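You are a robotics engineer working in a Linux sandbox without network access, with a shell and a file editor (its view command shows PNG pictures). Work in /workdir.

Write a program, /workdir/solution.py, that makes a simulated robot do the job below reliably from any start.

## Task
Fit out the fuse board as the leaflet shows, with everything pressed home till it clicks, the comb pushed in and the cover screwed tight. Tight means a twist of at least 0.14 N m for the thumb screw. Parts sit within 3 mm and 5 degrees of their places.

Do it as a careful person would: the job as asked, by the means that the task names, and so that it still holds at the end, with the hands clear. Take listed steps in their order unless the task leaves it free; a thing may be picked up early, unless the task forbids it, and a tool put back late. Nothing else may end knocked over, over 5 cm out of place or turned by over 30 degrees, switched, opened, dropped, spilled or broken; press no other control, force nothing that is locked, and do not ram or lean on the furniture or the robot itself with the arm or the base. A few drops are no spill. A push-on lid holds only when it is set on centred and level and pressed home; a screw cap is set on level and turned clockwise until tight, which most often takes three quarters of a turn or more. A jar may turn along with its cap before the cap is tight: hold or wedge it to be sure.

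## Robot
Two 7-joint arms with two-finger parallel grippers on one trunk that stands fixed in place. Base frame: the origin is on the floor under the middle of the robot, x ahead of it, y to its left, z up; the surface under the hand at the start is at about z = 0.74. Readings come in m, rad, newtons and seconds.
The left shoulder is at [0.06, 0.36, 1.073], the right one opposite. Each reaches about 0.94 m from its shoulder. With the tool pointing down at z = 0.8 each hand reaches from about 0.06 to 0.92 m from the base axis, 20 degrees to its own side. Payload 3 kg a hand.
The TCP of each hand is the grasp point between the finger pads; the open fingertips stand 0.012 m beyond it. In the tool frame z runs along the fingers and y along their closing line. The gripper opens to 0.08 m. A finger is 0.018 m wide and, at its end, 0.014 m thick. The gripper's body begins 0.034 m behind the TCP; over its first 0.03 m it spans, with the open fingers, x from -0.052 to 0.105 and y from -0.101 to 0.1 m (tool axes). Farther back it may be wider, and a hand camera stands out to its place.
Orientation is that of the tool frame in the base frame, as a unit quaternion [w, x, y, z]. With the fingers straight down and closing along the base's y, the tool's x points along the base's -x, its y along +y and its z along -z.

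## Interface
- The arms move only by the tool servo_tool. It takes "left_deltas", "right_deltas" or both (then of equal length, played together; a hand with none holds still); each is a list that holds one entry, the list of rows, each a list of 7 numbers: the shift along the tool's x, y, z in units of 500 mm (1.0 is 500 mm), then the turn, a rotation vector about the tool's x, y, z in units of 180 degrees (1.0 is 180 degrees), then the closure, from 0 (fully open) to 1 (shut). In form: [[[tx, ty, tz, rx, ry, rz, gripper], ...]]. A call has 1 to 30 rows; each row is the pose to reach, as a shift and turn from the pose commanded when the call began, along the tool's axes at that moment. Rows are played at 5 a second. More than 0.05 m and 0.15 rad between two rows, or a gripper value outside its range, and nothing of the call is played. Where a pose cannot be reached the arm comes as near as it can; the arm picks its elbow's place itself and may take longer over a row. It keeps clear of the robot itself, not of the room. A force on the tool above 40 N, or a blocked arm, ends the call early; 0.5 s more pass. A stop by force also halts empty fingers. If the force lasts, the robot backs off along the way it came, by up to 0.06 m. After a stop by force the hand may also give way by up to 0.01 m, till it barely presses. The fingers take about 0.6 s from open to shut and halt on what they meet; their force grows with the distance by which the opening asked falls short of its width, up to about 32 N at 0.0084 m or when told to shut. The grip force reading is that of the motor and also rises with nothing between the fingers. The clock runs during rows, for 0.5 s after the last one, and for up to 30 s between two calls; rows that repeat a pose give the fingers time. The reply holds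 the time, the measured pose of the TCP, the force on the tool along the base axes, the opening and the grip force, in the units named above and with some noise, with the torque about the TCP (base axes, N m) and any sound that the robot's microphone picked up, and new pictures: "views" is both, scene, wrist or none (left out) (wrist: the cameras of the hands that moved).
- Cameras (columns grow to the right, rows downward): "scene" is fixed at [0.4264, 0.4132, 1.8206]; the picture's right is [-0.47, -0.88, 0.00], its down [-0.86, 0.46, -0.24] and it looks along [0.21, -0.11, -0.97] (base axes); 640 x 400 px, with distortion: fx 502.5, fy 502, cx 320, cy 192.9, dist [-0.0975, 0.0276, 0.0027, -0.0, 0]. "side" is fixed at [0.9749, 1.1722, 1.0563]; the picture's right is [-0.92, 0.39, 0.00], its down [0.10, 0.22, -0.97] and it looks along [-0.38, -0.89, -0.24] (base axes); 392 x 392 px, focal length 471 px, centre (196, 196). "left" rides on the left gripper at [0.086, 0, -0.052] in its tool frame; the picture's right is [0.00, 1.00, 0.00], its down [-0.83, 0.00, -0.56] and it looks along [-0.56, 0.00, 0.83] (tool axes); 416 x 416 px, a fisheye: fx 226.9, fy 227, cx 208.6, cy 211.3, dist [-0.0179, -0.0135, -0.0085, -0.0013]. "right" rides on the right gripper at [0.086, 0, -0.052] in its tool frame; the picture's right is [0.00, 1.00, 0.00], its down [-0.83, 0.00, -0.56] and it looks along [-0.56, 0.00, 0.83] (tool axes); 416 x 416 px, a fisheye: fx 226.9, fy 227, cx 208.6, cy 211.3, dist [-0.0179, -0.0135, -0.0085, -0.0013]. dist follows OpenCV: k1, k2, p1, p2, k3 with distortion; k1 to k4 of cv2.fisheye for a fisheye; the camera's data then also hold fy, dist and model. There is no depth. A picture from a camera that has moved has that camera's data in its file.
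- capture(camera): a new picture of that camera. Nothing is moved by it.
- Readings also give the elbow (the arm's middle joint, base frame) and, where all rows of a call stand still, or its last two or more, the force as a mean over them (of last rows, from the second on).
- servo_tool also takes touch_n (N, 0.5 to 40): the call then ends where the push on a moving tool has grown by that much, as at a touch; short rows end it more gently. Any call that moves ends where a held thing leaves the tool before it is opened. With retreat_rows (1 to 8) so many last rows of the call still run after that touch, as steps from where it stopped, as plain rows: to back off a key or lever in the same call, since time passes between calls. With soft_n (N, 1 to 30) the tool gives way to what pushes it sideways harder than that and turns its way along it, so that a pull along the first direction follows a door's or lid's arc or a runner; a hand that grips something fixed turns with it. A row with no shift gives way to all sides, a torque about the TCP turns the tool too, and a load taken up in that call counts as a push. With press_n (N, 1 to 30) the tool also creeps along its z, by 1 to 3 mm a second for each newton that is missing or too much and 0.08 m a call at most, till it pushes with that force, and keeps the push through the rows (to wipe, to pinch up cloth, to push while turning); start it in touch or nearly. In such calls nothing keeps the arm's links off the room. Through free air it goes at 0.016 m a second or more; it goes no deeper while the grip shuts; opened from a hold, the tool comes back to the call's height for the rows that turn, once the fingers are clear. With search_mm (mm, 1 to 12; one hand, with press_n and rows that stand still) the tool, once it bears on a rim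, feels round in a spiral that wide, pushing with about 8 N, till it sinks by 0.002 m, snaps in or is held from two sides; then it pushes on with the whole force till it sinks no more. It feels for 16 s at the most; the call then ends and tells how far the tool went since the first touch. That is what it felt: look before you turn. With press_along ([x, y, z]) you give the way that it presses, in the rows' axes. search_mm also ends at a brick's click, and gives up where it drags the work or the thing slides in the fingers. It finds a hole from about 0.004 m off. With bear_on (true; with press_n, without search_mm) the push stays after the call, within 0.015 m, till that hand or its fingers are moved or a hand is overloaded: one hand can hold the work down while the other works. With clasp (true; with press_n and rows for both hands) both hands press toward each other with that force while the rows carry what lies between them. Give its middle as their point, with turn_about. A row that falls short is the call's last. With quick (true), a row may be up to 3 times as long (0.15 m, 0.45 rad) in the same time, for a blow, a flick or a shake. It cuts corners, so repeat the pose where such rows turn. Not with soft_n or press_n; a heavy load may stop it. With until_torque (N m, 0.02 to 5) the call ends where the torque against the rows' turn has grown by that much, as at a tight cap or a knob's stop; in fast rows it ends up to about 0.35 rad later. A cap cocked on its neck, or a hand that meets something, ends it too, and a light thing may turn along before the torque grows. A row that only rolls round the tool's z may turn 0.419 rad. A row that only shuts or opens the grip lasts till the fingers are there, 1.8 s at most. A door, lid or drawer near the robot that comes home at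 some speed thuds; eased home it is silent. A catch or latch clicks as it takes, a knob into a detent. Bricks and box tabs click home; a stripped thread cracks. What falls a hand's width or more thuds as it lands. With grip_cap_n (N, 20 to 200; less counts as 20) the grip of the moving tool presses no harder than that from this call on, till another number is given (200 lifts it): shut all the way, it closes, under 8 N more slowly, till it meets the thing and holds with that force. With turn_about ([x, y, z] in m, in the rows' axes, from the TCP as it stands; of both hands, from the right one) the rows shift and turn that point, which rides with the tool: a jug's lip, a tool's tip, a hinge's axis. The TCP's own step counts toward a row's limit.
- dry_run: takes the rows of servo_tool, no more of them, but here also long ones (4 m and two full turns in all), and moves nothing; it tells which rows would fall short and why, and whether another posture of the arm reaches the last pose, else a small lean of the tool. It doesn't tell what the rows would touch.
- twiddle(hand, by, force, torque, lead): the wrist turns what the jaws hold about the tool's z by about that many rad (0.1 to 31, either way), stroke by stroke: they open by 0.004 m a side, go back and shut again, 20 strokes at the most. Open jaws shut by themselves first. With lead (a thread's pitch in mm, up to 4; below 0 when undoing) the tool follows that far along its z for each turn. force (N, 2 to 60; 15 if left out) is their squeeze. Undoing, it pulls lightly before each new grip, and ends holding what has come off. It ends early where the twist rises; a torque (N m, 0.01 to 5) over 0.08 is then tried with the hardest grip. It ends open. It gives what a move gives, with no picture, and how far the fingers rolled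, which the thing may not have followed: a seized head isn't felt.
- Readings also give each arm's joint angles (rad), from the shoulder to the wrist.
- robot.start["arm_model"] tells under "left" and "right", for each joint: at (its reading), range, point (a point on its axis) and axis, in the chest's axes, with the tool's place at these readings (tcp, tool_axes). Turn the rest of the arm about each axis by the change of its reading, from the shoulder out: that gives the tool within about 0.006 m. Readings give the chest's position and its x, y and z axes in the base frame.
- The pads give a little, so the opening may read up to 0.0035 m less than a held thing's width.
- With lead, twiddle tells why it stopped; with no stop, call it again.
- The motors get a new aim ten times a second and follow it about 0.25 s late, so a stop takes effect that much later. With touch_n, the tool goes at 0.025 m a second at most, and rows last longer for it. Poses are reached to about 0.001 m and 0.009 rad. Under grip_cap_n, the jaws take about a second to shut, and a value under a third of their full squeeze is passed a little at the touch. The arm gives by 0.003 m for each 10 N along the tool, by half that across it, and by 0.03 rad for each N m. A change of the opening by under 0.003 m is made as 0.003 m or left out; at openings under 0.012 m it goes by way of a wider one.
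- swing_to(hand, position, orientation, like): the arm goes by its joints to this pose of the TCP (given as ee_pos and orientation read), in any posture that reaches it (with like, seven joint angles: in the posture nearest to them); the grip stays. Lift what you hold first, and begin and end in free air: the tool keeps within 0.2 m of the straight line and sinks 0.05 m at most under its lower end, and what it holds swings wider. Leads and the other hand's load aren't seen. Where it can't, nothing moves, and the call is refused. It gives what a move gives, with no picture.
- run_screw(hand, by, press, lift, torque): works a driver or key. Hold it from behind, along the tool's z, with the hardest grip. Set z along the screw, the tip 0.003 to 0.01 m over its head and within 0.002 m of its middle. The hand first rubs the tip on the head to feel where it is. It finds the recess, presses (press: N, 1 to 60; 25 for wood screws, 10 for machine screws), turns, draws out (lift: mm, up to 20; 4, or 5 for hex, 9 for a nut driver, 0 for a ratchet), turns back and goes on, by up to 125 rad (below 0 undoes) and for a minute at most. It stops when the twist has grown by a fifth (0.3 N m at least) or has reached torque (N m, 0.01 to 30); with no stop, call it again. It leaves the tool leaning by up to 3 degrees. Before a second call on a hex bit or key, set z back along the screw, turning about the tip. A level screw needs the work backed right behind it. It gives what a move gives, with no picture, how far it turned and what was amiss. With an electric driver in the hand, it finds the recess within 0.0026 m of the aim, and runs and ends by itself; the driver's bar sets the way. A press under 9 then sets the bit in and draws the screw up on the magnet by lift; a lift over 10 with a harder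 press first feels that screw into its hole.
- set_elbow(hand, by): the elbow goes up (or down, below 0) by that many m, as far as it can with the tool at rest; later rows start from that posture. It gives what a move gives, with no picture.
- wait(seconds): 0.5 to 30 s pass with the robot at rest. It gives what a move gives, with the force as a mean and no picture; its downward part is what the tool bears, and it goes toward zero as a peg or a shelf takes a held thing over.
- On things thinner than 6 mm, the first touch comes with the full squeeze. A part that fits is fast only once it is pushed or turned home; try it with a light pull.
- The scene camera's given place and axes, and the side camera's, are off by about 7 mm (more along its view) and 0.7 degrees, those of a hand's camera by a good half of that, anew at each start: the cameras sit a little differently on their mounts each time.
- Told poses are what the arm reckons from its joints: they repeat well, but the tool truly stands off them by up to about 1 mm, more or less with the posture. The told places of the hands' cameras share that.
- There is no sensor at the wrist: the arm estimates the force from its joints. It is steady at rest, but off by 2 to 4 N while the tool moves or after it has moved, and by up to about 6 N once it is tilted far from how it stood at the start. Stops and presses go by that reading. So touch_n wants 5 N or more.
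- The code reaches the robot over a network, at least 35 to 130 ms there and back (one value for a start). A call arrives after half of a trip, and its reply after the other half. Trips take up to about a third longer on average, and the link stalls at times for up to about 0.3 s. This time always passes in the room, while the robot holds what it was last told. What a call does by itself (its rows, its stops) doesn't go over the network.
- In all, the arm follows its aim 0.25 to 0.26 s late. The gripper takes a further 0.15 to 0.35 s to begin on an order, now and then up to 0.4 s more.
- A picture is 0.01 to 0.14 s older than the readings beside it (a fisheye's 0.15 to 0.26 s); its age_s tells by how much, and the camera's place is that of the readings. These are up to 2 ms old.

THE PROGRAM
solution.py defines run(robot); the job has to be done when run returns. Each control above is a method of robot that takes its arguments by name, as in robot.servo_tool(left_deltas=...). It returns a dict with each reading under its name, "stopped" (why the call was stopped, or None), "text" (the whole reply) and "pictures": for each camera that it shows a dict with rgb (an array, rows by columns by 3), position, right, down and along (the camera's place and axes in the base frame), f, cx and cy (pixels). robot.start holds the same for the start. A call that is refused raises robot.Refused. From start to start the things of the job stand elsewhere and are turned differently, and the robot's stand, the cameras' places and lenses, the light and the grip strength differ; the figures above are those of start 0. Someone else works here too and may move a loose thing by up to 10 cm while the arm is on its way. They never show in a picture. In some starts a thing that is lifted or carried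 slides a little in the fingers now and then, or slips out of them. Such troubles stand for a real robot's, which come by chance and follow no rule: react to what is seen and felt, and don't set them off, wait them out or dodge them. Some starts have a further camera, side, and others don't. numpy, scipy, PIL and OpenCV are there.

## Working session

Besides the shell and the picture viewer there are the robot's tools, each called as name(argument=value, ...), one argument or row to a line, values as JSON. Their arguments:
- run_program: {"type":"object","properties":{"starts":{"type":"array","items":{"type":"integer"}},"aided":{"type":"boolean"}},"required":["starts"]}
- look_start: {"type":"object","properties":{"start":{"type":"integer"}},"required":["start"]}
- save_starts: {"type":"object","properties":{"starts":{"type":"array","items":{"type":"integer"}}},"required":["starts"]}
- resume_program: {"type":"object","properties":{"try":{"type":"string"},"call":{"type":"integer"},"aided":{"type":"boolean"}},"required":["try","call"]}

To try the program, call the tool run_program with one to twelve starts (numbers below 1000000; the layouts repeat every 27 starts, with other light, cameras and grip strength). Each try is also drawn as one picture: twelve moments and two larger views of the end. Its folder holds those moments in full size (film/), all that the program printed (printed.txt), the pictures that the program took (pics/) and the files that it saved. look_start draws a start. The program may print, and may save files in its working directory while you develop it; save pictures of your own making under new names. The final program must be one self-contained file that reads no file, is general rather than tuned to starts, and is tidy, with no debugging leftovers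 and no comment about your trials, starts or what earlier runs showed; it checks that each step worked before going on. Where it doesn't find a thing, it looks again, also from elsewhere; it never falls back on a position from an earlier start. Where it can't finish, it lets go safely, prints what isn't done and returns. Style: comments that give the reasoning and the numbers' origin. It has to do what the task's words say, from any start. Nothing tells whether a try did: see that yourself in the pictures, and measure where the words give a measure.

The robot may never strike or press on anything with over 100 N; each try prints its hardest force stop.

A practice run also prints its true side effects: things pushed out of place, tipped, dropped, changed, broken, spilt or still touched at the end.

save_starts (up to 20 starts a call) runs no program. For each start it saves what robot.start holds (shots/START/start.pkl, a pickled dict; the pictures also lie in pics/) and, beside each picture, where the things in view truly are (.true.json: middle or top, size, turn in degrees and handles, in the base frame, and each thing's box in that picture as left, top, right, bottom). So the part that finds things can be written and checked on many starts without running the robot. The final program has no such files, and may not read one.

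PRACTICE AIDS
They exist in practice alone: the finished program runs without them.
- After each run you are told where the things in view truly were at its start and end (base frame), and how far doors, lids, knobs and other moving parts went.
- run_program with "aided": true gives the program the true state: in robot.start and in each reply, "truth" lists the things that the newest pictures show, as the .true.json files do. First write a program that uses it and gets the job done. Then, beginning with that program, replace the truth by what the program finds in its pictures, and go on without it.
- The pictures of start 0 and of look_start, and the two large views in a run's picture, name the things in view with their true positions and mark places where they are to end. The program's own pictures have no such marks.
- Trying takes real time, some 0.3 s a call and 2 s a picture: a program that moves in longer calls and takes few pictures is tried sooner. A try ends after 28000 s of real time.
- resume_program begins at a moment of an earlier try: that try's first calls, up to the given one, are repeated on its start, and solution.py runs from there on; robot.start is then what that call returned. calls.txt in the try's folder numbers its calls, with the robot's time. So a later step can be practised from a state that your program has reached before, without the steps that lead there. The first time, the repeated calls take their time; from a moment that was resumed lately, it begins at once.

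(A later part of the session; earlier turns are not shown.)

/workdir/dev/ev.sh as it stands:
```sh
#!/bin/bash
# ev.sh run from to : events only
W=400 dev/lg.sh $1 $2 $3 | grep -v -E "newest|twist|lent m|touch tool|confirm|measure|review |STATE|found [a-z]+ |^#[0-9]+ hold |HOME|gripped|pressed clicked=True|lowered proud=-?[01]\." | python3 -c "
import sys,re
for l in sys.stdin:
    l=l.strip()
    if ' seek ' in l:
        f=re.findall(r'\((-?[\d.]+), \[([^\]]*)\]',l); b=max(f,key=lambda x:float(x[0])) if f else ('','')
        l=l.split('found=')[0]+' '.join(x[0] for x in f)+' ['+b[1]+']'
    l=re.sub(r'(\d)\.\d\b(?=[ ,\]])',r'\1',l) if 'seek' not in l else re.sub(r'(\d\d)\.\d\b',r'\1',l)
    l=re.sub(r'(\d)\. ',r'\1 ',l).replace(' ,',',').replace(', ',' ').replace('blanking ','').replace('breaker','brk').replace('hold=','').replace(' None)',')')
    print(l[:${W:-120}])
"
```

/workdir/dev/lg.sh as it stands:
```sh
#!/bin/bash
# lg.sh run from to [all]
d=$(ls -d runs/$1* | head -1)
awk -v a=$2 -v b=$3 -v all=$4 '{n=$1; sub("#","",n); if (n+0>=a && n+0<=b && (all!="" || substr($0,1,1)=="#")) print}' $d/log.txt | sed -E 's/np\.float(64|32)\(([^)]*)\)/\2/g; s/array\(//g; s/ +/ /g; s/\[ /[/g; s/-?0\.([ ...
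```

```bash
cd /workdir && grep -E "TEST|!!" runs/037_start3/log.txt | cut -c1-250; for s in 1 14; do echo == $s; n=$(grep -m1 "STATE 12" runs/036_start$s/log.txt | sed -E 's/#([0-9]+).*/\1/'); W=130 dev/ev.sh 036_start$s $n 900 | awk '!s[substr($0,index($0," "))]++' | grep -v "skip tig" | head -90; done
```

```text
#45 TEST 1.5 8 short=0.56 at=[ 10.4 -76.7  37.9] f=[ 0.9 -0.4 -0.5] moved=[-0.2 -0.   0.   0.  -0.  -0.1]
#50 TEST 1.5 16 short=0.68 at=[ 10.  -76.1  29. ] f=[ 0.9 -0.7  0.4] moved=[ 0.2  0.1  0.   0.  -0.   0. ]
#55 TEST 1.5 16 short=0.89 at=[ 10.4 -77.3  29.4] f=[ 1.2 -0.6 -0.2] moved=[ 0.3 -0.2  0.   0.  -0.  -0. ]
#60 TEST 1.5 24 short=2.0 at=[  9.3 -75.3  23. ] f=[ 2.8 -3.   2.5] moved=[-0.  -0.9  0.   0.  -0.  -0.1]
#65 TEST 0.3 8 short=0.6 at=[  9.4 -77.9  37.7] f=[ 1.8 -0.4 -0.8] moved=[-0.1 -0.1  0.   0.  -0.  -0. ]
#65 !! END cut OK real 105 setbacks 0
== 1
#300 plan comb (3 [0 -6 24 179 0 15]) 22 0)
#320 pushed at=[-0 24 4 0 0 -0]
#323 plan cover (1 [118 0 50 -127 127 0 ]) 26 0)
#333 DROP cover carry box=[-1 0 122.]
#334 !! dropped
#341 seek cover 1.25 [686 217 796 10 -4.0 -132]
#341 plan cover (1 [118 0 48 124 -124 6]) 26 0)
#361 plan plug 11 (1 [0 0 18. 180 0 0]) 66 0)
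#369 DROP plug 11 carry box=[-174 -114 97.]
#377 seek plug 11 1.61 [737 423 740 0.0 0.0 -149]
#377 plan plug 11 (3 [0 0 23 177 0 31]) 58 0)
#385 !! part has slipped out of the fingers
#393 seek plug 11 1.66 [757 429 740 0.4 -1.5 5.9]
#393 plan plug 11 (5 [0 0 15 127 127 -0]) 31 0)
#404 set down plug 11 at=[437 108 740 -0 -0 44]
#406 plan plug 11 (1 [0 0 18. 0 180 0]) 66 0)
#425 plan plug 12 (5 [0 0 15 -122 -122 -10]) 31 0)
#446 seek plug 12 1.57 [439 95 740 0.0 -0.0 -114]
#446 plan plug 12 (1 [3 0 23 0 -180 0 ]) 58 0)
#465 slide step=[-15 10 0 0 0 0] room=3.51
#476 plan thumb screw 1 (0 [0 2 28 127 -127 0 ]) 34 0)
#484 DROP thumb screw 1 lift box=[-316 -138 54.]
#492 seek thumb screw 1 1.27 [864 477 749 37 -104 -104]
#492 plan thumb screw 1 (1 [0 2 28 127 127 0 ]) 34 0)
#508 plan thumb screw 2 (2 [0 0 31 116 116 -20]) 34 0)
#517 DROP thumb screw 2 lift box=[-431 -126 70]
#526 seek thumb screw 2 0.94 [822 630 793 165 -64 1.7]
#526 plan thumb screw 2 (6 [0 0 37 138 79 -39]) 34 10)
#540 lowered proud=11.19 entry=[0 0 4 0 0 120 ] at=[0 0 11 0 0 120]
#543 felt proud=-0.11 at=[2 0 -0 0 0 119]
#546 plan thumb screw 3 (10 [0 -5 22 -76 -76 -64]) 34 0)
#554 DROP thumb screw 3 carry box=[-171 -178 105.]
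#562 seek thumb screw 3 1.22 [536 395 771 -90 -155 -0.0]
#562 plan thumb screw 3 (14 [1 1 15 9 -34 29]) 34 0)
#566 !! thumb screw 3 is not where it was
#574 seek thumb screw 3 0.94 [822 632 793 141 -109 1.6]
#574 plan thumb screw 3 (14 [0 2 15 25 -25 87]) 34 0)
#585 set down thumb screw 3 at=[676 508 760 105 43 29]
#597 seek thumb screw 3 1.06 [665 506 749 86 31 31]
#597 plan thumb screw 3 (11 [0 -4 20 -69 69 69]) 34 0)
#607 set down thumb screw 3 at=[677 509 749 -41 100 -100]
#616 seek thumb screw 3 1.0 [678 511 751 98 9.2 58]
#616 plan thumb screw 3 (12 [0 -4 20 -67 67 70]) 34 0)
#626 set down thumb screw 3 at=[675 510 749 -41 100 -100]
#635 seek thumb screw 3 1.12 [677 510 749 85 34 34]
#635 plan thumb screw 3 (13 [0 -4 20 -69 69 69]) 34 0)
#645 set down thumb screw 3 at=[676 509 750 -41 100 -100]
#654 seek thumb screw 3 1.07 [676 509 749 85 34 34]
#654 plan thumb screw 3 (14 [0 -4 20 -69 69 69]) 34 0)
#664 set down thumb screw 3 at=[675 509 750 -41 101 -100]
#673 seek thumb screw 3 1.17 [675 509 749 85 34 34]
#673 plan thumb screw 3 (14 [1 -1 15 -58 15 140 ]) 34 0)
#685 set down thumb screw 3 at=[426 119 759 113 -87 95]
#696 seek thumb screw 3 1.36 [422 123 749 85 34 34]
#697 plan thumb screw 3 (10 [0 -4 20 -69 69 69]) 34 0)
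#707 set down thumb screw 3 at=[675 509 749 -41 100 -100]
#716 seek thumb screw 3 1.14 [676 510 749 85 33 33]
#716 plan thumb screw 3 (10 [0 -4 20 -69 -69 -69]) 34 0)
#728 set down thumb screw 3 at=[425 119 749 -41 100 -101]
#738 seek thumb screw 3 1.37 [425 119 749 85 34 34]
#749 set down thumb screw 3 at=[676 509 749 -41 100 -101 ]
#758 seek thumb screw 3 1.17 [676 510 749 85 34 34]
#769 set down thumb screw 3 at=[426 120 749 -41 100 -101 ]
#779 seek thumb screw 3 1.34 [426 120 749 85 34 34]
#790 set down thumb screw 3 at=[677 510 749 -41 100 -100]
#800 seek thumb screw 3 1.15 [677 510 749 85 34 34]
#813 set down thumb screw 3 at=[426 120 749 -41 100 -100]
#818 !! END ['thumb screw 3'] real 1862 setbacks 10
== 14
#288 plan comb (3 [0 -6 24 179 0 -15]) 22 0)
#296 DROP comb carry box=[45 -110 102.]
#297 !! dropped
#305 seek comb 1.22 [569 325 750 86 29 28]
#305 plan comb (11 [0 4 8 90 0 0]) 21 10)
#313 loan (5 [54 -11 8 69 -69 -69]) 30)
#321 take back (4 [0 -6 -8 15 0 -179]) 22)
#350 pushed at=[0 27 5 0 0 0]
#353 plan cover (1 [118 0 50 -127 127 0 ]) 26 0)
#363 DROP cover carry box=[-30 -3 122.]
#371 seek cover 1.29 [713 289 783 2.1 -9.4 -136]
#371 plan cover (0 [118 13 48 123 -123 8 ]) 26 0)
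#384 lowered proud=19 entry=[0 0 0 0 0 0] at=[-0 0 19 -0 0 -0]
#388 felt proud=-0.42 at=[-2 -0 -0 0 0 0]
#394 plan plug 11 (1 [0 0 18. 180 0 0]) 66 0)
#411 pressed clicked=False
#419 fingertips proud=-0.32
#421 plan plug 12 (4 [0 0 13 127 -127 0 ]) 31 0)
#430 DROP plug 12 carry box=[257 -91 98.]
#438 seek plug 12 1.5 [447 149 740 0.1 1.4 26]
#438 plan plug 12 (1 [-3 0 23 180 0 2]) 58 0)
#457 slide step=[-10 10 0 0 0 0] room=7.83
#468 plan thumb screw 1 (0 [0 2 28 127 -127 0 ]) 34 0)
#477 DROP thumb screw 1 carry box=[-219 -40 95.]
#485 seek thumb screw 1 1.01 [824 436 740 -0.0 0.0 130]
#500 lowered proud=6 entry=[0 0 4 0 0 0 ] at=[-0 1 6 0 -0 -0]
#503 felt proud=-0 at=[0 0 -0 0 -0 -0]
#505 plan thumb screw 2 (1 [-2 0 31 180 0 0 ]) 34 0)
#513 DROP thumb screw 2 carry box=[118 -85 95.]
#521 seek thumb screw 2 0.98 [481 205 771 26 -178 -0.0]
#521 plan thumb screw 2 (1 [0 0 31 122 -122 10]) 34 0)
#538 plan thumb screw 3 (2 [0 0 31 116 116 -20]) 34 0)
#545 DROP thumb screw 3 lift box=[-395 -149 54.]
#554 seek thumb screw 3 0.81 [977 508 749 34 -106 -106]
#554 plan thumb screw 3 (14 [1 1 15 58 15 -140 ]) 34 0)
#566 set down thumb screw 3 at=[437 162 760 122 -16 66]
#576 seek thumb screw 3 1.11 [432 164 749 88 27 40]
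#576 plan thumb screw 3 (8 [0 -8 31 -101 101 41]) 34 0)
#595 plan thumb screw 4 None
#595 drag thumb screw 4 tool=None step=None room=-inf
#595 !! thumb screw 4 is out of the hand's reach where it seems to be
#602 seek thumb screw 4 0.99 [977 508 749 36 -105 -105]
#609 seek thumb screw 4 0.89 [977 508 751 -86 -33 24]
#616 seek thumb screw 4 0.95 [977 508 749 35 -105 -105]
#623 seek thumb screw 4 0.95 [978 508 749 34 -106 -106]
#630 seek thumb screw 4 0.92 [979 510 749 40 -102 -102]
#637 seek thumb screw 4 0.89 [977 508 750 -85 -33 23]
#644 seek thumb screw 4 0.91 [977 508 749 35 -105 -105]
#651 seek thumb screw 4 0.92 [977 508 749 -92 63 104]
#658 seek thumb screw 4 0.9 [977 508 750 43 -107 -108]
#665 seek thumb screw 4 0.87 [978 509 750 20 -106 -93]
#672 seek thumb screw 4 0.93 [978 509 749 38 -103 -103]
#679 seek thumb screw 4 0.94 [977 508 749 -98 37 86]
#686 seek thumb screw 4 0.91 [978 510 749 39 -103 -103]
#693 seek thumb screw 4 1.04 [977 508 749 34 -106 -106]
#700 seek thumb screw 4 0.87 [977 508 749 38 -106 -107]
#707 seek thumb screw 4 0.94 [977 508 749 22 -106 -96]
#714 seek thumb screw 4 0.94 [977 508 749 37 -105 -107]
#721 seek thumb screw 4 0.95 [978 508 749 -41 -84 -43]
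#728 seek thumb screw 4 0.91 [977 508 749 -94 58 102]
#735 seek thumb screw 4 0.98 [977 508 749 35 -106 -106]
#736 !! END ['thumb screw 4'] real 3162 setbacks 26
```

```bash
cd /workdir; ls; wc -l src/*.py dev/*.py; ls runs | tail -20
```

```text
dev
pics
runs
shots
solution.py
src
start0
    67 src/10_geometry.py
   230 src/20_shapes.py
   117 src/30_parts.py
   221 src/40_camera.py
   340 src/50_search.py
   175 src/60_arm.py
   227 src/65_kit.py
   368 src/70_scene.py
   303 src/75_plan.py
   565 src/80_job.py
    43 dev/ba0.py
    34 dev/base0.py
    59 dev/cam.py
    67 dev/dbg.py
    19 dev/e1.py
    25 dev/e2.py
    23 dev/e3.py
    39 dev/e4.py
    42 dev/e5.py
    23 dev/e6.py
    19 dev/e7.py
    22 dev/f1.py
    27 dev/f2.py
    18 dev/f3.py
    83 dev/fitlib.py
     6 dev/fits.py
    28 dev/h1.py
    19 dev/h2.py
    22 dev/h3.py
    13 dev/h4.py
    13 dev/h5.py
    45 dev/hand1.py
    52 dev/hand2.py
    24 dev/holdlib.py
    25 dev/holdset.py
    10 dev/hs.py
    12 dev/leaf.py
    10 dev/leaf2.py
    30 dev/lib.py
     1 dev/m1.py
    11 dev/m2.py
    13 dev/m3.py
    10 dev/m4.py
     4 dev/m5.py
    38 dev/m6.py
    37 dev/m7.py
    12 dev/m8.py
    19 dev/map.py
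    40 dev/mc.py
     9 dev/mk.py
    12 dev/mont.py
    10 dev/o1.py
    13 dev/o2.py
    42 dev/off.py
    35 dev/p1.py
    39 dev/reg.py
     3 dev/regv.py
    11 dev/rv.py
    21 dev/s1.py
    16 dev/s2.py
     6 dev/see.py
    14 dev/show.py
    12 dev/slips.py
    15 dev/t1.py
    15 dev/t10.py
    16 dev/t11.py
     4 dev/t2.py
    19 dev/t3.py
    17 dev/t4.py
    30 dev/t5.py
     8 dev/t6.py
    19 dev/t7.py
    12 dev/t8.py
    15 dev/t9.py
    18 dev/tab.py
  4081 total
030_start28
030_start29
030_start30
030_start31
030_start32
030_start33
030_start34
031_start29
032_start29
033_start29
034_start29
035_start29
036_start1
036_start12
036_start14
036_start3
036_start6
036_start7
036_start9
037_start3
```

```bash
cd /workdir; cat src/80_job.py
```

```text
# --------------------------------------------------------------------------------------
# The job. Each step starts from what is known now, so a setback only costs a few more steps.
# --------------------------------------------------------------------------------------

STEPS = 60  # for one part, before the job is given up; three are enough when all goes well
PUSH = 30  # N; the task says that push fits take up to about 25
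# N m. Tight is 0.14, but the arm's estimate scatters by 0.1: the first stop only tells that the collar
# is down. After it, the screw is turned on till the pads slip on the knob or the second is reached.
SNUG, FIRM = 0.2, 0.4
THREAD_PITCH = 0.7  # mm
ROOMY = 60 * MM  # with that much turning room, the leaflet is no longer what is in the way of a grip
EMPTY = 1.5 * MM  # an opening under that holds nothing: the thinnest thing is a pin of 2.6 mm


class Job(Scene):
    def __init__(self, robot):
        super().__init__(robot)
        self.loans = 0  # how often the part has been handed over since it was last picked up

    def work(self):
        for _ in range(2):
            if self.bench is None:
                self.attempt(self.survey)
        for part in self.parts if self.bench else []:
            for _ in range(STEPS):
                if not part.home:
                    self.attempt(self.step, part)
            if not part.home:
                return
            note("HOME", part.name, save=self)

    def attempt(self, step, *arguments):
        """Notes what the hands still hold, brings them apart and above the things, and takes a step."""
        try:
            if self.held and self.arm.opening < EMPTY:
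                self.held.pose = self.arm.pose @ self.in_hand
                self.held.lose("has slipped out")
                self.held = None
            if self.lent and self.helper.opening < EMPTY:
                self.lent.pose = self.helper.pose @ self.in_helper
                self.lent.lose("has slipped out")
                self.lent = None
            if self.held and self.arm.clicked:
                self.let_go(self.arm.pose @ self.in_hand)
            self.part_hands()
            self.rise()
            self.arm.lift_elbow()
            step(*arguments)
        except (Setback, self.robot.Refused) as setback:
            print(f"Setback: {setback}")

    def step(self, part):
        if self.lent:
            self.take_back(self.lent)
        elif self.box.pose is None:
            self.find_again(self.box)
        elif self.held:
            self.deliver(self.held is part and self.stalls < 2)
        elif part.pose is None:
            self.find_again(part)
        elif lost := [p for p in self.missing() if p.guess is not None]:
            # Where it lies, it could be in the way. If it does not show now, its turn will come.
            self.review(lost[0].middle())
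            lost[0].guess = None
        elif isinstance(part, Screw) and self.turning_room(self.box.pose) < 8 * MM:
            self.slide_box(18 * MM)
        elif part.is_in_place() and self.stalls < 2:
            self.finish(part)
        else:
            self.fetch(part)

    def stand_clear(self):
        """Sets down what the hands may still hold, and takes them well away from the work."""
        for _ in range(4):
            if self.lent:
                self.attempt(self.put_away, self.lent)
            elif self.held:
                self.attempt(self.deliver, False)
        self.attempt(self.rise, OVER_LEAFLET)

    # Fetching

    def is_in_box(self, part):
        return (abs(apply(inverse(self.box.pose), part.middle())[:2]) < self.box.shape.high[:2]).all()

    def fetch(self, part):
        """Picks up the part or, where another one is in the way, that one."""
        others = [p for p in self.known(part) if p.loose]
        strays = [p for p in others if self.is_in_box(p)]
        if strays:
            mover = strays[0]
            hold = plan(self, mover, anywhere(self, mover))
        else:
            alike = [p for p in others if p.kind == part.kind and not self.is_in_box(part)]
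            mover, hold = part, self.easiest([part] + alike)
        self.reserved = []
        self.take(mover, hold)

    def take(self, mover, hold):
        """Picks up a part with this Hold or, if others are in the way of it, the outermost of those."""
        for _ in range(3):
            if hold.blocker:
                hand = hand_shape(round(hold.opening / MM))
                self.reserved += [(hand, T @ hold.grasp) for T in (mover.pose @ hold.roll, hold.target)]
                mover = hold.blocker
                hold = plan(self, mover, anywhere(self, mover))
        if hold.grasp is None:
            # The hand goes down by touch, so at a pinch the fingertips may come to rest on something.
            hold = plan(self, mover, anywhere(self, mover), graze=2.5 * MM)
        note("plan", mover.name, hold=hold.width and (round(float(hold.cost), 1), mm(hold.grasp), round(hold.opening * 1e3), round(apart(hold.roll, np.eye(4))[1] / DEG), hold.blocker and hold.blocker.name))
        if hold.grasp is None or hold.blocker or len(mover.tried) > 2:
            return self.free(mover)
        if isinstance(mover, Cover) and not self.is_in_box(mover):
            # It will hide the box. Seen from where the hand will then be, the errors of arm and camera cancel.
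            self.measure(self.box, self.look_from([mover.place() @ hold.grasp]))
        tool = mover.pose @ hold.roll @ hold.grasp
        try:
            self.pick(mover, hold)
        except Setback:
            mover.tried.append(tool)
            raise

    def easiest(self, alike):
        """Of parts that are alike, the first one swaps with the easiest. Returns its Hold."""
        part, holds = alike[0], []
        for other in alike:
            hold = plan(self, other, seats(part))
            if hold.cost > REGRIP:
                # For a handover, it is enough if the part can be lifted as it lies.
                lifted = [(HANDOVER, other.pose)] if other.lendable else []
                hold = plan(self, other, seats(part) + stopovers(self, other, other.rests) + lifted)
            holds.append(hold)
        hold, other = min(zip(holds, alike), key=lambda pair: pair[0].cost)
        part.pose, other.pose, part.tried, other.tried = other.pose, part.pose, other.tried, part.tried
        return hold._replace(blocker=other) if hold.blocker is part else hold

    def pick(self, part, hold):
        arm, views, planned, grasp = self.arm, [], part.pose, hold.roll @ hold.grasp
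        arm.set_opening(hold.opening)
        self.travel(self.above(part.pose @ grasp))
        for height in (25 * MM, 0):
            views.append(self.look())
            self.measure(part, views)
            if np.linalg.norm(apply(planned, part.shape.middle) - part.middle()) > 6 * MM:
                return  # too far off for the room that was planned with
            if self.descend(shift(z=height) @ part.pose @ grasp) > 2.5 * MM:
                raise part.lose("is not as free as it seemed")
        if not arm.seize(hold.width):
            raise part.lose("did not come between the fingers")
        self.held, self.in_hand, part.tried = part, inverse(hold.grasp), []
        self.stalls = self.loans = part.drags = 0

    def free(self, part):
        """Makes room round a part that cannot be gripped: it is wiped out of its corner with the
        fingertips or, if that gains too little near the leaflet, the box is drawn away from there."""
        tool, step, room = plan_drag(self, part)
        note("drag", part.name, tool=None if tool is None else mm(tool), step=None if tool is None else step * 1e3, room=room * 1e3)
        near = apply(inverse(self.leaflet.pose), part.middle())[1] > -0.13
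        if near and (room < 2 * MM or part.drags > 2) and self.turning_room(self.box.pose) < ROOMY:
            return self.slide_box(self.turning_room(self.box.pose) + 40 * MM)
        part.drags += 1
        if tool is None:
            raise part.lose("is out of the hand's reach where it seems to be")
        arm = self.arm
        arm.set_opening(0)
        try:
            self.travel(self.above(tool))
            # An early touch is on something else or, if that happens again, on a part that lies otherwise.
            if self.descend(shift(z=-6 * MM) @ tool, 6) < (6 + 6 * min(part.drags, 3)) * MM:
                arm.wipe(step)
                part.pose = shift(*step) @ part.pose
        finally:
            part.lose("has been dragged")
            part.tried = []

    # Turning a part round between the hands

    def part_hands(self):
        """Takes the hand that has no part away from the other one, and the idle right hand to its own side."""
        spare, other = (self.arm, self.helper) if self.lent else (self.helper, self.arm)
        offset = apply(inverse(spare.pose), other.pose[:3, 3])
        if np.linalg.norm(offset) < 0.13:
            spare.release()
            spare.follow([spare.pose @ shift(z=offset[2]) @ BACK])
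        rest = shift(*self.helper.points[0, :2], OVER_LEAFLET) @ shift(0.3, -0.1) @ DOWN
        if not self.lent and apart(spare.pose, rest)[0] > 0.05:
            spare.move(shift(z=OVER_LEAFLET - spare.pose[2, 3]) @ spare.pose)
            spare.move(*spare.route(rest))

    def lend(self, part, loan):
        """Lets the right hand take the held part."""
        helper, grasp = self.helper, inverse(self.in_hand)
        self.loans += 1
        T = meeting(self, grasp, loan.grasp)
        self.travel(T @ grasp)
        self.look()
        helper.set_opening(loan.opening)
        helper.move(*helper.route(T @ loan.grasp @ BACK))
        helper.move(T @ loan.grasp, touch_n=10)
        if not helper.seize(loan.width):
            raise Setback(f"the {part.name} did not come between the right hand's fingers")
        self.lent, self.in_helper, self.held, self.stalls = part, inverse(loan.grasp), None, 0

    def take_back(self, part):
        """Takes the part from the right hand with a grip that fits its place."""
        arm, helper, grasp = self.arm, self.helper, inverse(self.in_helper)
        hold = beside(part, final_ways(self, part), Hold(0, grasp, opening=helper.opening + MM + 2 * LET_GO))
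        note("take back", hold=hold.width and (round(float(hold.cost), 1), mm(hold.grasp), round(hold.opening * 1e3)))
        self.stalls += 1
        if hold.grasp is None or self.stalls > 3:
            return self.put_away(part)
        planned, views = meeting(self, hold.grasp, grasp), []
        arm.set_opening(hold.opening)
        self.travel(planned @ hold.grasp @ BACK)
        helper.move(*helper.route(planned @ grasp))
        things = self.solids() + [(hand_shape(round(helper.opening / MM)), helper.pose)]
        for back in (70 * MM, 28 * MM, 0):
            views.append(self.look())
            search = Search(views, things)
            T, _ = self.find_held(search, part.shape, helper.pose, helper.pose @ self.in_helper, LENT)
            merit = search.merit(part.shape, T)
            note("lent", merit=merit, moved=mm(inverse(planned @ hold.grasp) @ T @ hold.grasp))
            snap(views, part.shape, T, things)
            if merit < FOUND:
                raise Setback(f"the {part.name} does not show in the right hand")
            self.in_helper = inverse(helper.pose) @ T
            distance, angle = apart(planned @ hold.grasp, T @ hold.grasp)
            if distance > 5 * MM or angle > 6 * DEG:
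                return  # too far off for the room that was planned with
            arm.move(T @ hold.grasp @ shift(z=-back), touch_n=10)
        if not arm.seize(hold.width):
            raise Setback(f"the {part.name} did not come between the fingers")
        self.held, self.in_hand, self.lent, self.stalls = part, inverse(hold.grasp), None, 0

    def put_away(self, part):
        """The right hand, upright, sets down what the left one cannot take back."""
        helper, room = self.helper, Room(self.known())
        part.pose = helper.pose @ self.in_helper
        for _, T in sorted(stopovers(self, part, [(0, DOWN @ self.in_helper)]), key=lambda target: target[0]):
            tool = T @ inverse(self.in_helper)
            if helper.posture(tool) is not None and room.cost(helper.opening + MM + 2 * LET_GO, tool) < BLOCKER:
                self.rise(OVER_LEAFLET)
                self.travel(self.viewpoint(self.arm.points[0] + (0.3, 0.1, 0), OVER_LEAFLET - BENCH, 0))
                helper.move(*helper.route(shift(z=helper.pose[2, 3] - tool[2, 3]) @ tool))
                helper.follow([shift(z=-3 * MM) @ tool], touch_n=6)
                helper.release()
                part.pose, self.lent, self.stalls = T, None, 0
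                raise part.lose("could not be taken back, and has been set down")
        raise NoWay("the right hand has no place to set the part down")

    # Delivering

    def deliver(self, into_box):
        """Takes the held part to its place or, if this grip does not allow that, to where it can get another."""
        part, arm = self.held, self.arm
        part.pose = arm.pose @ self.in_hand
        cost, target = self.best_target(seats(part) if into_box else [])
        fits = cost < np.inf
        if not fits:
            cost, target = self.best_target(stopovers(self, part, part.rests))
        if not fits and cost > HANDOVER and into_box and part.lendable and self.loans < 3:
            loan = plan_loan(self, part, Hold(0, inverse(self.in_hand), opening=arm.opening + MM + 2 * LET_GO))
            note("loan", hold=loan.width and (round(float(loan.cost), 1), mm(loan.grasp), round(loan.opening * 1e3)))
            if loan.grasp is not None:
                return self.lend(part, loan)
        if not fits and (target is None or not into_box):
            # As a last resort it is set down just as it hangs under the upright hand.
            target = self.best_target(anywhere(self, part) + stopovers(self, part, [(10, DOWN @ self.in_hand)]))[1]
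        if target is None:
            raise NoWay(f"there is no place to set the {part.name} down")
        try:
            if fits:
                self.insert(part, inverse(self.box.pose) @ target)
            else:
                self.set_down(part, target)
        except NoWay:
            part.tried.append(target @ inverse(self.in_hand))
            self.stalls += 1
            raise

    def best_target(self, targets):
        """The cheapest of several (cost, pose) for the part as it is held, with the hand's cost added."""
        room = Room(self.known(), tight=0.3 * MM)
        best = np.inf, None
        for cost, T in targets:
            tool = T @ inverse(self.in_hand)
            cost += lean_cost(tool[:3, :3]) + 2 * self.held.failures(tool)
            if cost < best[0]:
                crowding = room.cost(self.arm.opening + MM + 2 * LET_GO, tool)
                cost += np.inf if crowding >= BLOCKER else crowding + reach_cost(self, tool)
                if cost < best[0]:
                    best = cost, T
        return best

    def let_go(self, T):
        """Opens the fingers a little. The part is expected to come to rest at this pose."""
        self.held.pose, self.held = T, None
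        self.arm.release()
        self.rise()

    def set_down(self, part, T):
        tool = T @ inverse(self.in_hand)
        self.travel(self.above(tool))
        self.look()
        if self.descend(shift(z=-3 * MM) @ tool, 6) > 8 * MM:
            self.reserved.append((part.shape, T))
            raise Setback(f"something is in the way of the {part.name}")
        T = self.arm.pose @ self.in_hand
        note("set down", part.name, at=mm(T))
        # It tips over onto the face that is nearest to the bench.
        lie = max(part.lies, key=lambda lie: lie[2, :3] @ T[2, :3])
        tilt = Rotation.align_vectors([UP], [T[:3, :3] @ lie[2, :3]])[0].as_matrix()
        self.let_go(on_spot(part.shape, apply(T, part.shape.middle) * (1, 1, 0), pose(turn=tilt) @ T))
        self.stalls, part.stopovers = 0, part.stopovers + 1
        if np.trace(tilt) < 2.99:
            part.lose("has tipped over")

    def insert(self, part, entry):
        """Lowers the held part to `entry`, a pose in the box's frame, and lets it go there."""
        arm, box = self.arm, self.box

        def tool(x, z):
            return box.pose @ shift(x, 0, z) @ entry @ inverse(self.in_hand)

        def proud():
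            return apply(arm.pose @ self.in_hand, part.shape.middle)[2] - apply(box.pose @ entry, part.shape.middle)[2]

        fall = apply(box.pose @ entry, part.shape.corners)[:, 2].min() - part.place()[2, 3]
        self.travel(self.above(tool(part.aside * MM, 0)))
        views = []
        for x in (part.aside * MM, 0):
            views.append(self.look())
            if not isinstance(part, Cover):
                self.measure(box, views)
            # On the step to the side it may meet its neighbour a little early, which is a good guide.
            if self.descend(tool(x, part.poise * MM - fall)) > 3 * MM:
                raise self.stall(part)
        self.descend(tool(0, 0 if fall > 2 * MM else -4 * MM), 6)
        note("lowered", proud=proud() * 1e3, entry=mm(inverse(part.seat) @ entry), at=mm(inverse(part.place()) @ arm.pose @ self.in_hand))
        if proud() > 2.5 * MM:
            self.look()
            arm.feel_round(2.5)
            if isinstance(part, Cover):
                self.look()  # it may have tipped in the fingers instead of sinking
            note("felt", proud=proud() * 1e3, at=mm(inverse(part.place()) @ arm.pose @ self.in_hand))
            if proud() > 2.5 * MM:
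                raise self.stall(part)
            if part.aside and not arm.clicked:
                # Feeling round drags the box along, and takes the part along its row.
                self.measure(box, [self.look()])
                self.descend(tool(0, 1.5 * MM))
                self.descend(tool(0, -4 * MM), 6)
        twin = max(part.twins, key=lambda twin: np.trace(inverse(part.seat) @ entry @ twin))
        if part.clicks and apart(entry @ twin, part.seat)[1] < DEG:
            arm.press(PUSH)
            note("pressed", clicked=arm.clicked)
        if isinstance(part, Cover):
            # Feeling round drags the box along; it now stands under the cover.
            box.pose = shift(*((arm.pose @ self.in_hand)[:3, 3] - part.place()[:3, 3]) * (1, 1, 0)) @ box.pose
        self.let_go(part.place() @ inverse(twin))

    def stall(self, part):
        """Counts a failure to go in. After the second one, the box is looked at from all sides.
        The cover hides the box, so that is set down at once."""
        self.stalls += 1
        if isinstance(part, Cover):
            self.stalls = 2
        elif self.stalls > 1:
            self.box.lose("may not be as it seems")
        return Setback(f"the {part.name} did not go in")

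    # Pushing home

    def finish(self, part):
        if isinstance(part, Screw):
            self.tighten(part)
        elif isinstance(part, Comb):
            self.push_comb(part)
        elif isinstance(part, Cover):
            self.check_cover(part)
        elif not self.arm.clicked:
            self.press_home(part)
        part.join_box()
        self.stalls, self.arm.clicked, self.doubted = 0, False, pose()

    def hover(self, tools, opening):
        """Goes above the best of several poses in the box's frame, and returns that one."""
        room = Room([self.leaflet], tight=0.3 * MM)
        costs = [room.cost(opening, self.box.pose @ T) + reach_cost(self, self.box.pose @ T) for T in tools]
        if min(costs) >= BLOCKER:
            raise NoWay("the hand has no room over the box")
        self.arm.set_opening(opening)
        self.travel(self.above(self.box.pose @ tools[np.argmin(costs)]))
        return tools[np.argmin(costs)]

    def confirm(self, part, T):
        """Looks whether the part is at this pose in the box, and measures both."""
        views = [self.look()]
        part.pose = self.box.pose @ T
        self.measure(self.box, views)
        part.pose = self.box.pose @ T
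        self.measure(part, views)
        note("confirm", part.name, offset=mm(part.offset()))
        if not part.is_in_place():
            raise part.lose("is not in its place")

    def press_home(self, part):
        """Presses a part down with the fingertips."""
        arm, box = self.arm, self.box
        height, turn, opening = part.thumb

        def proud():
            return (arm.pose[2, 3] - (box.pose @ tool)[2, 3]) / MM

        T = inverse(box.pose) @ part.pose
        # The fingertips stand 12 mm beyond the TCP.
        tool = self.hover([part.seat @ shift_mm(part.aside / 2, 0, height + 12) @ spin(z=(turn + half) * DEG) @ DOWN
                           for half in (0, 180)], opening * MM)
        self.confirm(part, T)
        self.descend(shift(z=-5 * MM) @ box.pose @ tool, 6)
        note("touch", tool=mm(inverse(box.pose @ tool) @ arm.pose))
        # If it is felt too high, it stands on the rim of its seat, where a push would do no good.
        if -3 < proud() < part.resting[2] + part.leeway[2]:
            arm.press(PUSH)
        note("fingertips", proud=proud())
        # A part that has clicked unheard lies 1.5 mm lower than one that has not.
        home = arm.clicked or -2 < proud() < (0.5 if part.clicks else 1.5)
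        self.rise()
        if not home:
            self.stalls += 1
            raise part.lose("did not go home")

    def push_comb(self, comb):
        """Slides the comb along the ribs till its pins are in the breakers."""
        box = self.box
        T = inverse(box.pose) @ comb.pose
        # One finger goes down behind the comb and the other outside the wall. The hand leans
        # back from the toggles; its finger's outer face is then 34 mm ahead of the TCP.
        tool = self.hover([shift_mm(way(7), -111, 35) @ spin(x=10 * DEG) @ spin(z=half) @ DOWN for half in (0, np.pi)],
                          40 * MM)
        self.confirm(comb, T)
        if self.descend(box.pose @ tool) > 3 * MM:
            raise comb.lose("is in the finger's way")
        self.descend(box.pose @ shift_mm(y=29) @ tool)
        note("pushed", at=mm(inverse(box.pose @ tool) @ self.arm.pose))
        self.descend(box.pose @ shift_mm(y=23) @ tool)
        self.rise()
        self.confirm(comb, comb.seat)
        if comb.offset()[1, 3] < -1.5 * MM:
            raise Setback("the comb is not fully in")

    def check_cover(self, cover):
        """With the cover counted as a piece of the box, pictures from both ends have to fit it."""
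        box, shape = self.box, self.box.shape
        cover.join_box()
        try:
            self.look_at_box()
        except Setback:
            cover.guess = box.guess @ cover.seat
            raise
        finally:
            box.shape, cover.home = shape, False

    # The screws

    def turning_room(self, T):
        """With the box at this pose: the least room of a hand that turns over a corner of it.

        The hand's body sweeps a circle of 108 mm, 118 mm above the bench, that has to miss the
        leaflet. Upright it reaches 0.8 m from the shoulder.
        """
        corners = apply(T, np.array([(x, y, 118) for x, y in CORNERS]) * MM)
        circle = np.array([spin(z=k * 10 * DEG)[:3, 0] for k in range(36)]) * 108 * MM
        swept = apply(inverse(self.leaflet.pose), (corners[:, None] + circle).reshape(-1, 3))
        reach = np.linalg.norm(corners[:, :2] - self.arm.points[0, :2], axis=1)
        return min(self.leaflet.shape.distances(swept).min(), 0.8 - reach.max())

    def slide_box(self, room):
        """Draws the box the shortest way to where it has this much turning room, or first clears that way."""
        arm, box = self.arm, self.box
        riders = [p for p in self.known() if p.loose and self.is_in_box(p)]
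        others = [t for t in self.known(box, *riders)]

        def is_clear(step, relief):
            places = box.pose[:3, 3] + np.linspace(0.5, 1, 4)[:, None] * step[:3, 3]
            return relief.headroom(box.shape, box.pose[:3, :3], places).min() > -MM

        fixed = Relief([(t.shape, t.pose) for t in others if not t.loose or t.shape.radius > 0.1], 3 * MM)
        steps = sorted((shift_mm(x, y) for x, y in itertools.product(range(-150, 151, 5), repeat=2)),
                       key=lambda T: np.linalg.norm(T[:2, 3]))
        step = next((T for T in steps if self.turning_room(T @ box.pose) > room and is_clear(T, fixed)
                     and self.bench.margin(apply(T @ box.pose, box.shape.corners[:8])).min() > 0), None)
        note("slide", step=None if step is None else mm(step), room=self.turning_room(box.pose) * 1e3)
        if step is None:
            raise Setback("there is no room to move the box")
        self.reserved = [(box.shape, step @ box.pose)]
        for other in others:
            if other.loose and not is_clear(step, Relief([(other.shape, other.pose)], 3 * MM)):
                if (hold := plan(self, other, anywhere(self, other))).grasp is not None:
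                    return self.take(other, hold)
        # It is held by the noses of the breakers in the middle or, till they are in, by its front wall.
        filled = any(p.home for p in self.parts if isinstance(p, Breaker) and p.seat[0, 3] > 0)
        place, opening = (shift_mm(z=78.5), 56 * MM) if filled else (shift_mm(75, -93.5, 38), 16 * MM)
        tool = self.hover([place @ spin(z=half) @ DOWN for half in (0, np.pi)], opening)
        self.measure(box, [self.look()])
        if self.descend(box.pose @ tool) > 2 * MM:
            raise box.lose("is not as free as it seemed")
        arm.grip(0)
        start = arm.pose
        try:
            self.descend(step @ start, 20)
        finally:
            box.pose = arm.pose @ inverse(start) @ box.pose
            box.pose = shift(*box.pose[:2, 3], BENCH) @ spin(z=heading(box.pose))
            for part in riders:
                part.pose = arm.pose @ inverse(start) @ part.pose
            arm.grip(opening)
        self.rise()
        self.look_at_box()

    def tighten(self, screw):
        """Runs a screw down with a light grip, pulls it tight with the hardest, and feels that it is down."""
        arm, box = self.arm, self.box
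        top = screw.shape.high[2] / MM

        def to_go():
            return max(0, screw.resting[2] - THREAD_PITCH * screw.turned / (2 * np.pi))

        def tips_at(height):
            """The tool as it stands, with its fingertips so many millimetres above the screw's seat."""
            return shift(z=(box.pose @ screw.seat @ shift_mm(z=height + 12))[2, 3] - arm.pose[2, 3]) @ arm.pose

        def turn(by, torque, force):
            # The hand follows the thread by its force reading, and so creeps up or down in a call.
            # At this height the pads cover the knob, and end 6 mm above the cover.
            if self.descend(tips_at(21 + to_go())) > 2 * MM:
                raise screw.lose("is in the fingers' way")
            rolled, stopped = arm.twiddle(by, torque, THREAD_PITCH, force)
            screw.turned += rolled
            return stopped

        tool = self.hover([screw.seat @ shift_mm(z=top + 20) @ spin(z=angle * DEG) @ DOWN for angle in range(0, 360, 45)], 28 * MM)
        self.confirm(screw, screw.seat @ shift_mm(z=to_go()))
        self.descend(box.pose @ tool)
        stopped = any(turn(25, SNUG, 15) for _ in range(4))
        turn(3, FIRM, 60)
        arm.follow([tips_at(top + 8)])
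        arm.grip(0)
        self.descend(tips_at(top - 4), 6)
        proud = apart(arm.pose, tips_at(top))[0]
        note("knob", proud=(arm.pose - tips_at(top))[2, 3] * 1e3, turned=screw.turned)
        self.rise()
        if proud > 2 * MM:
            self.stalls += not stopped  # one that turns freely is not in its thread, and can be taken out
            raise screw.lose("has not gone down")


def run(robot):
    job = Job(robot)
    job.work()
    job.stand_clear()
    left = [part.name for part in job.parts if not part.home]
    print("Not done: " + ", ".join(left) if left else "The fuse board is fitted out.")
```

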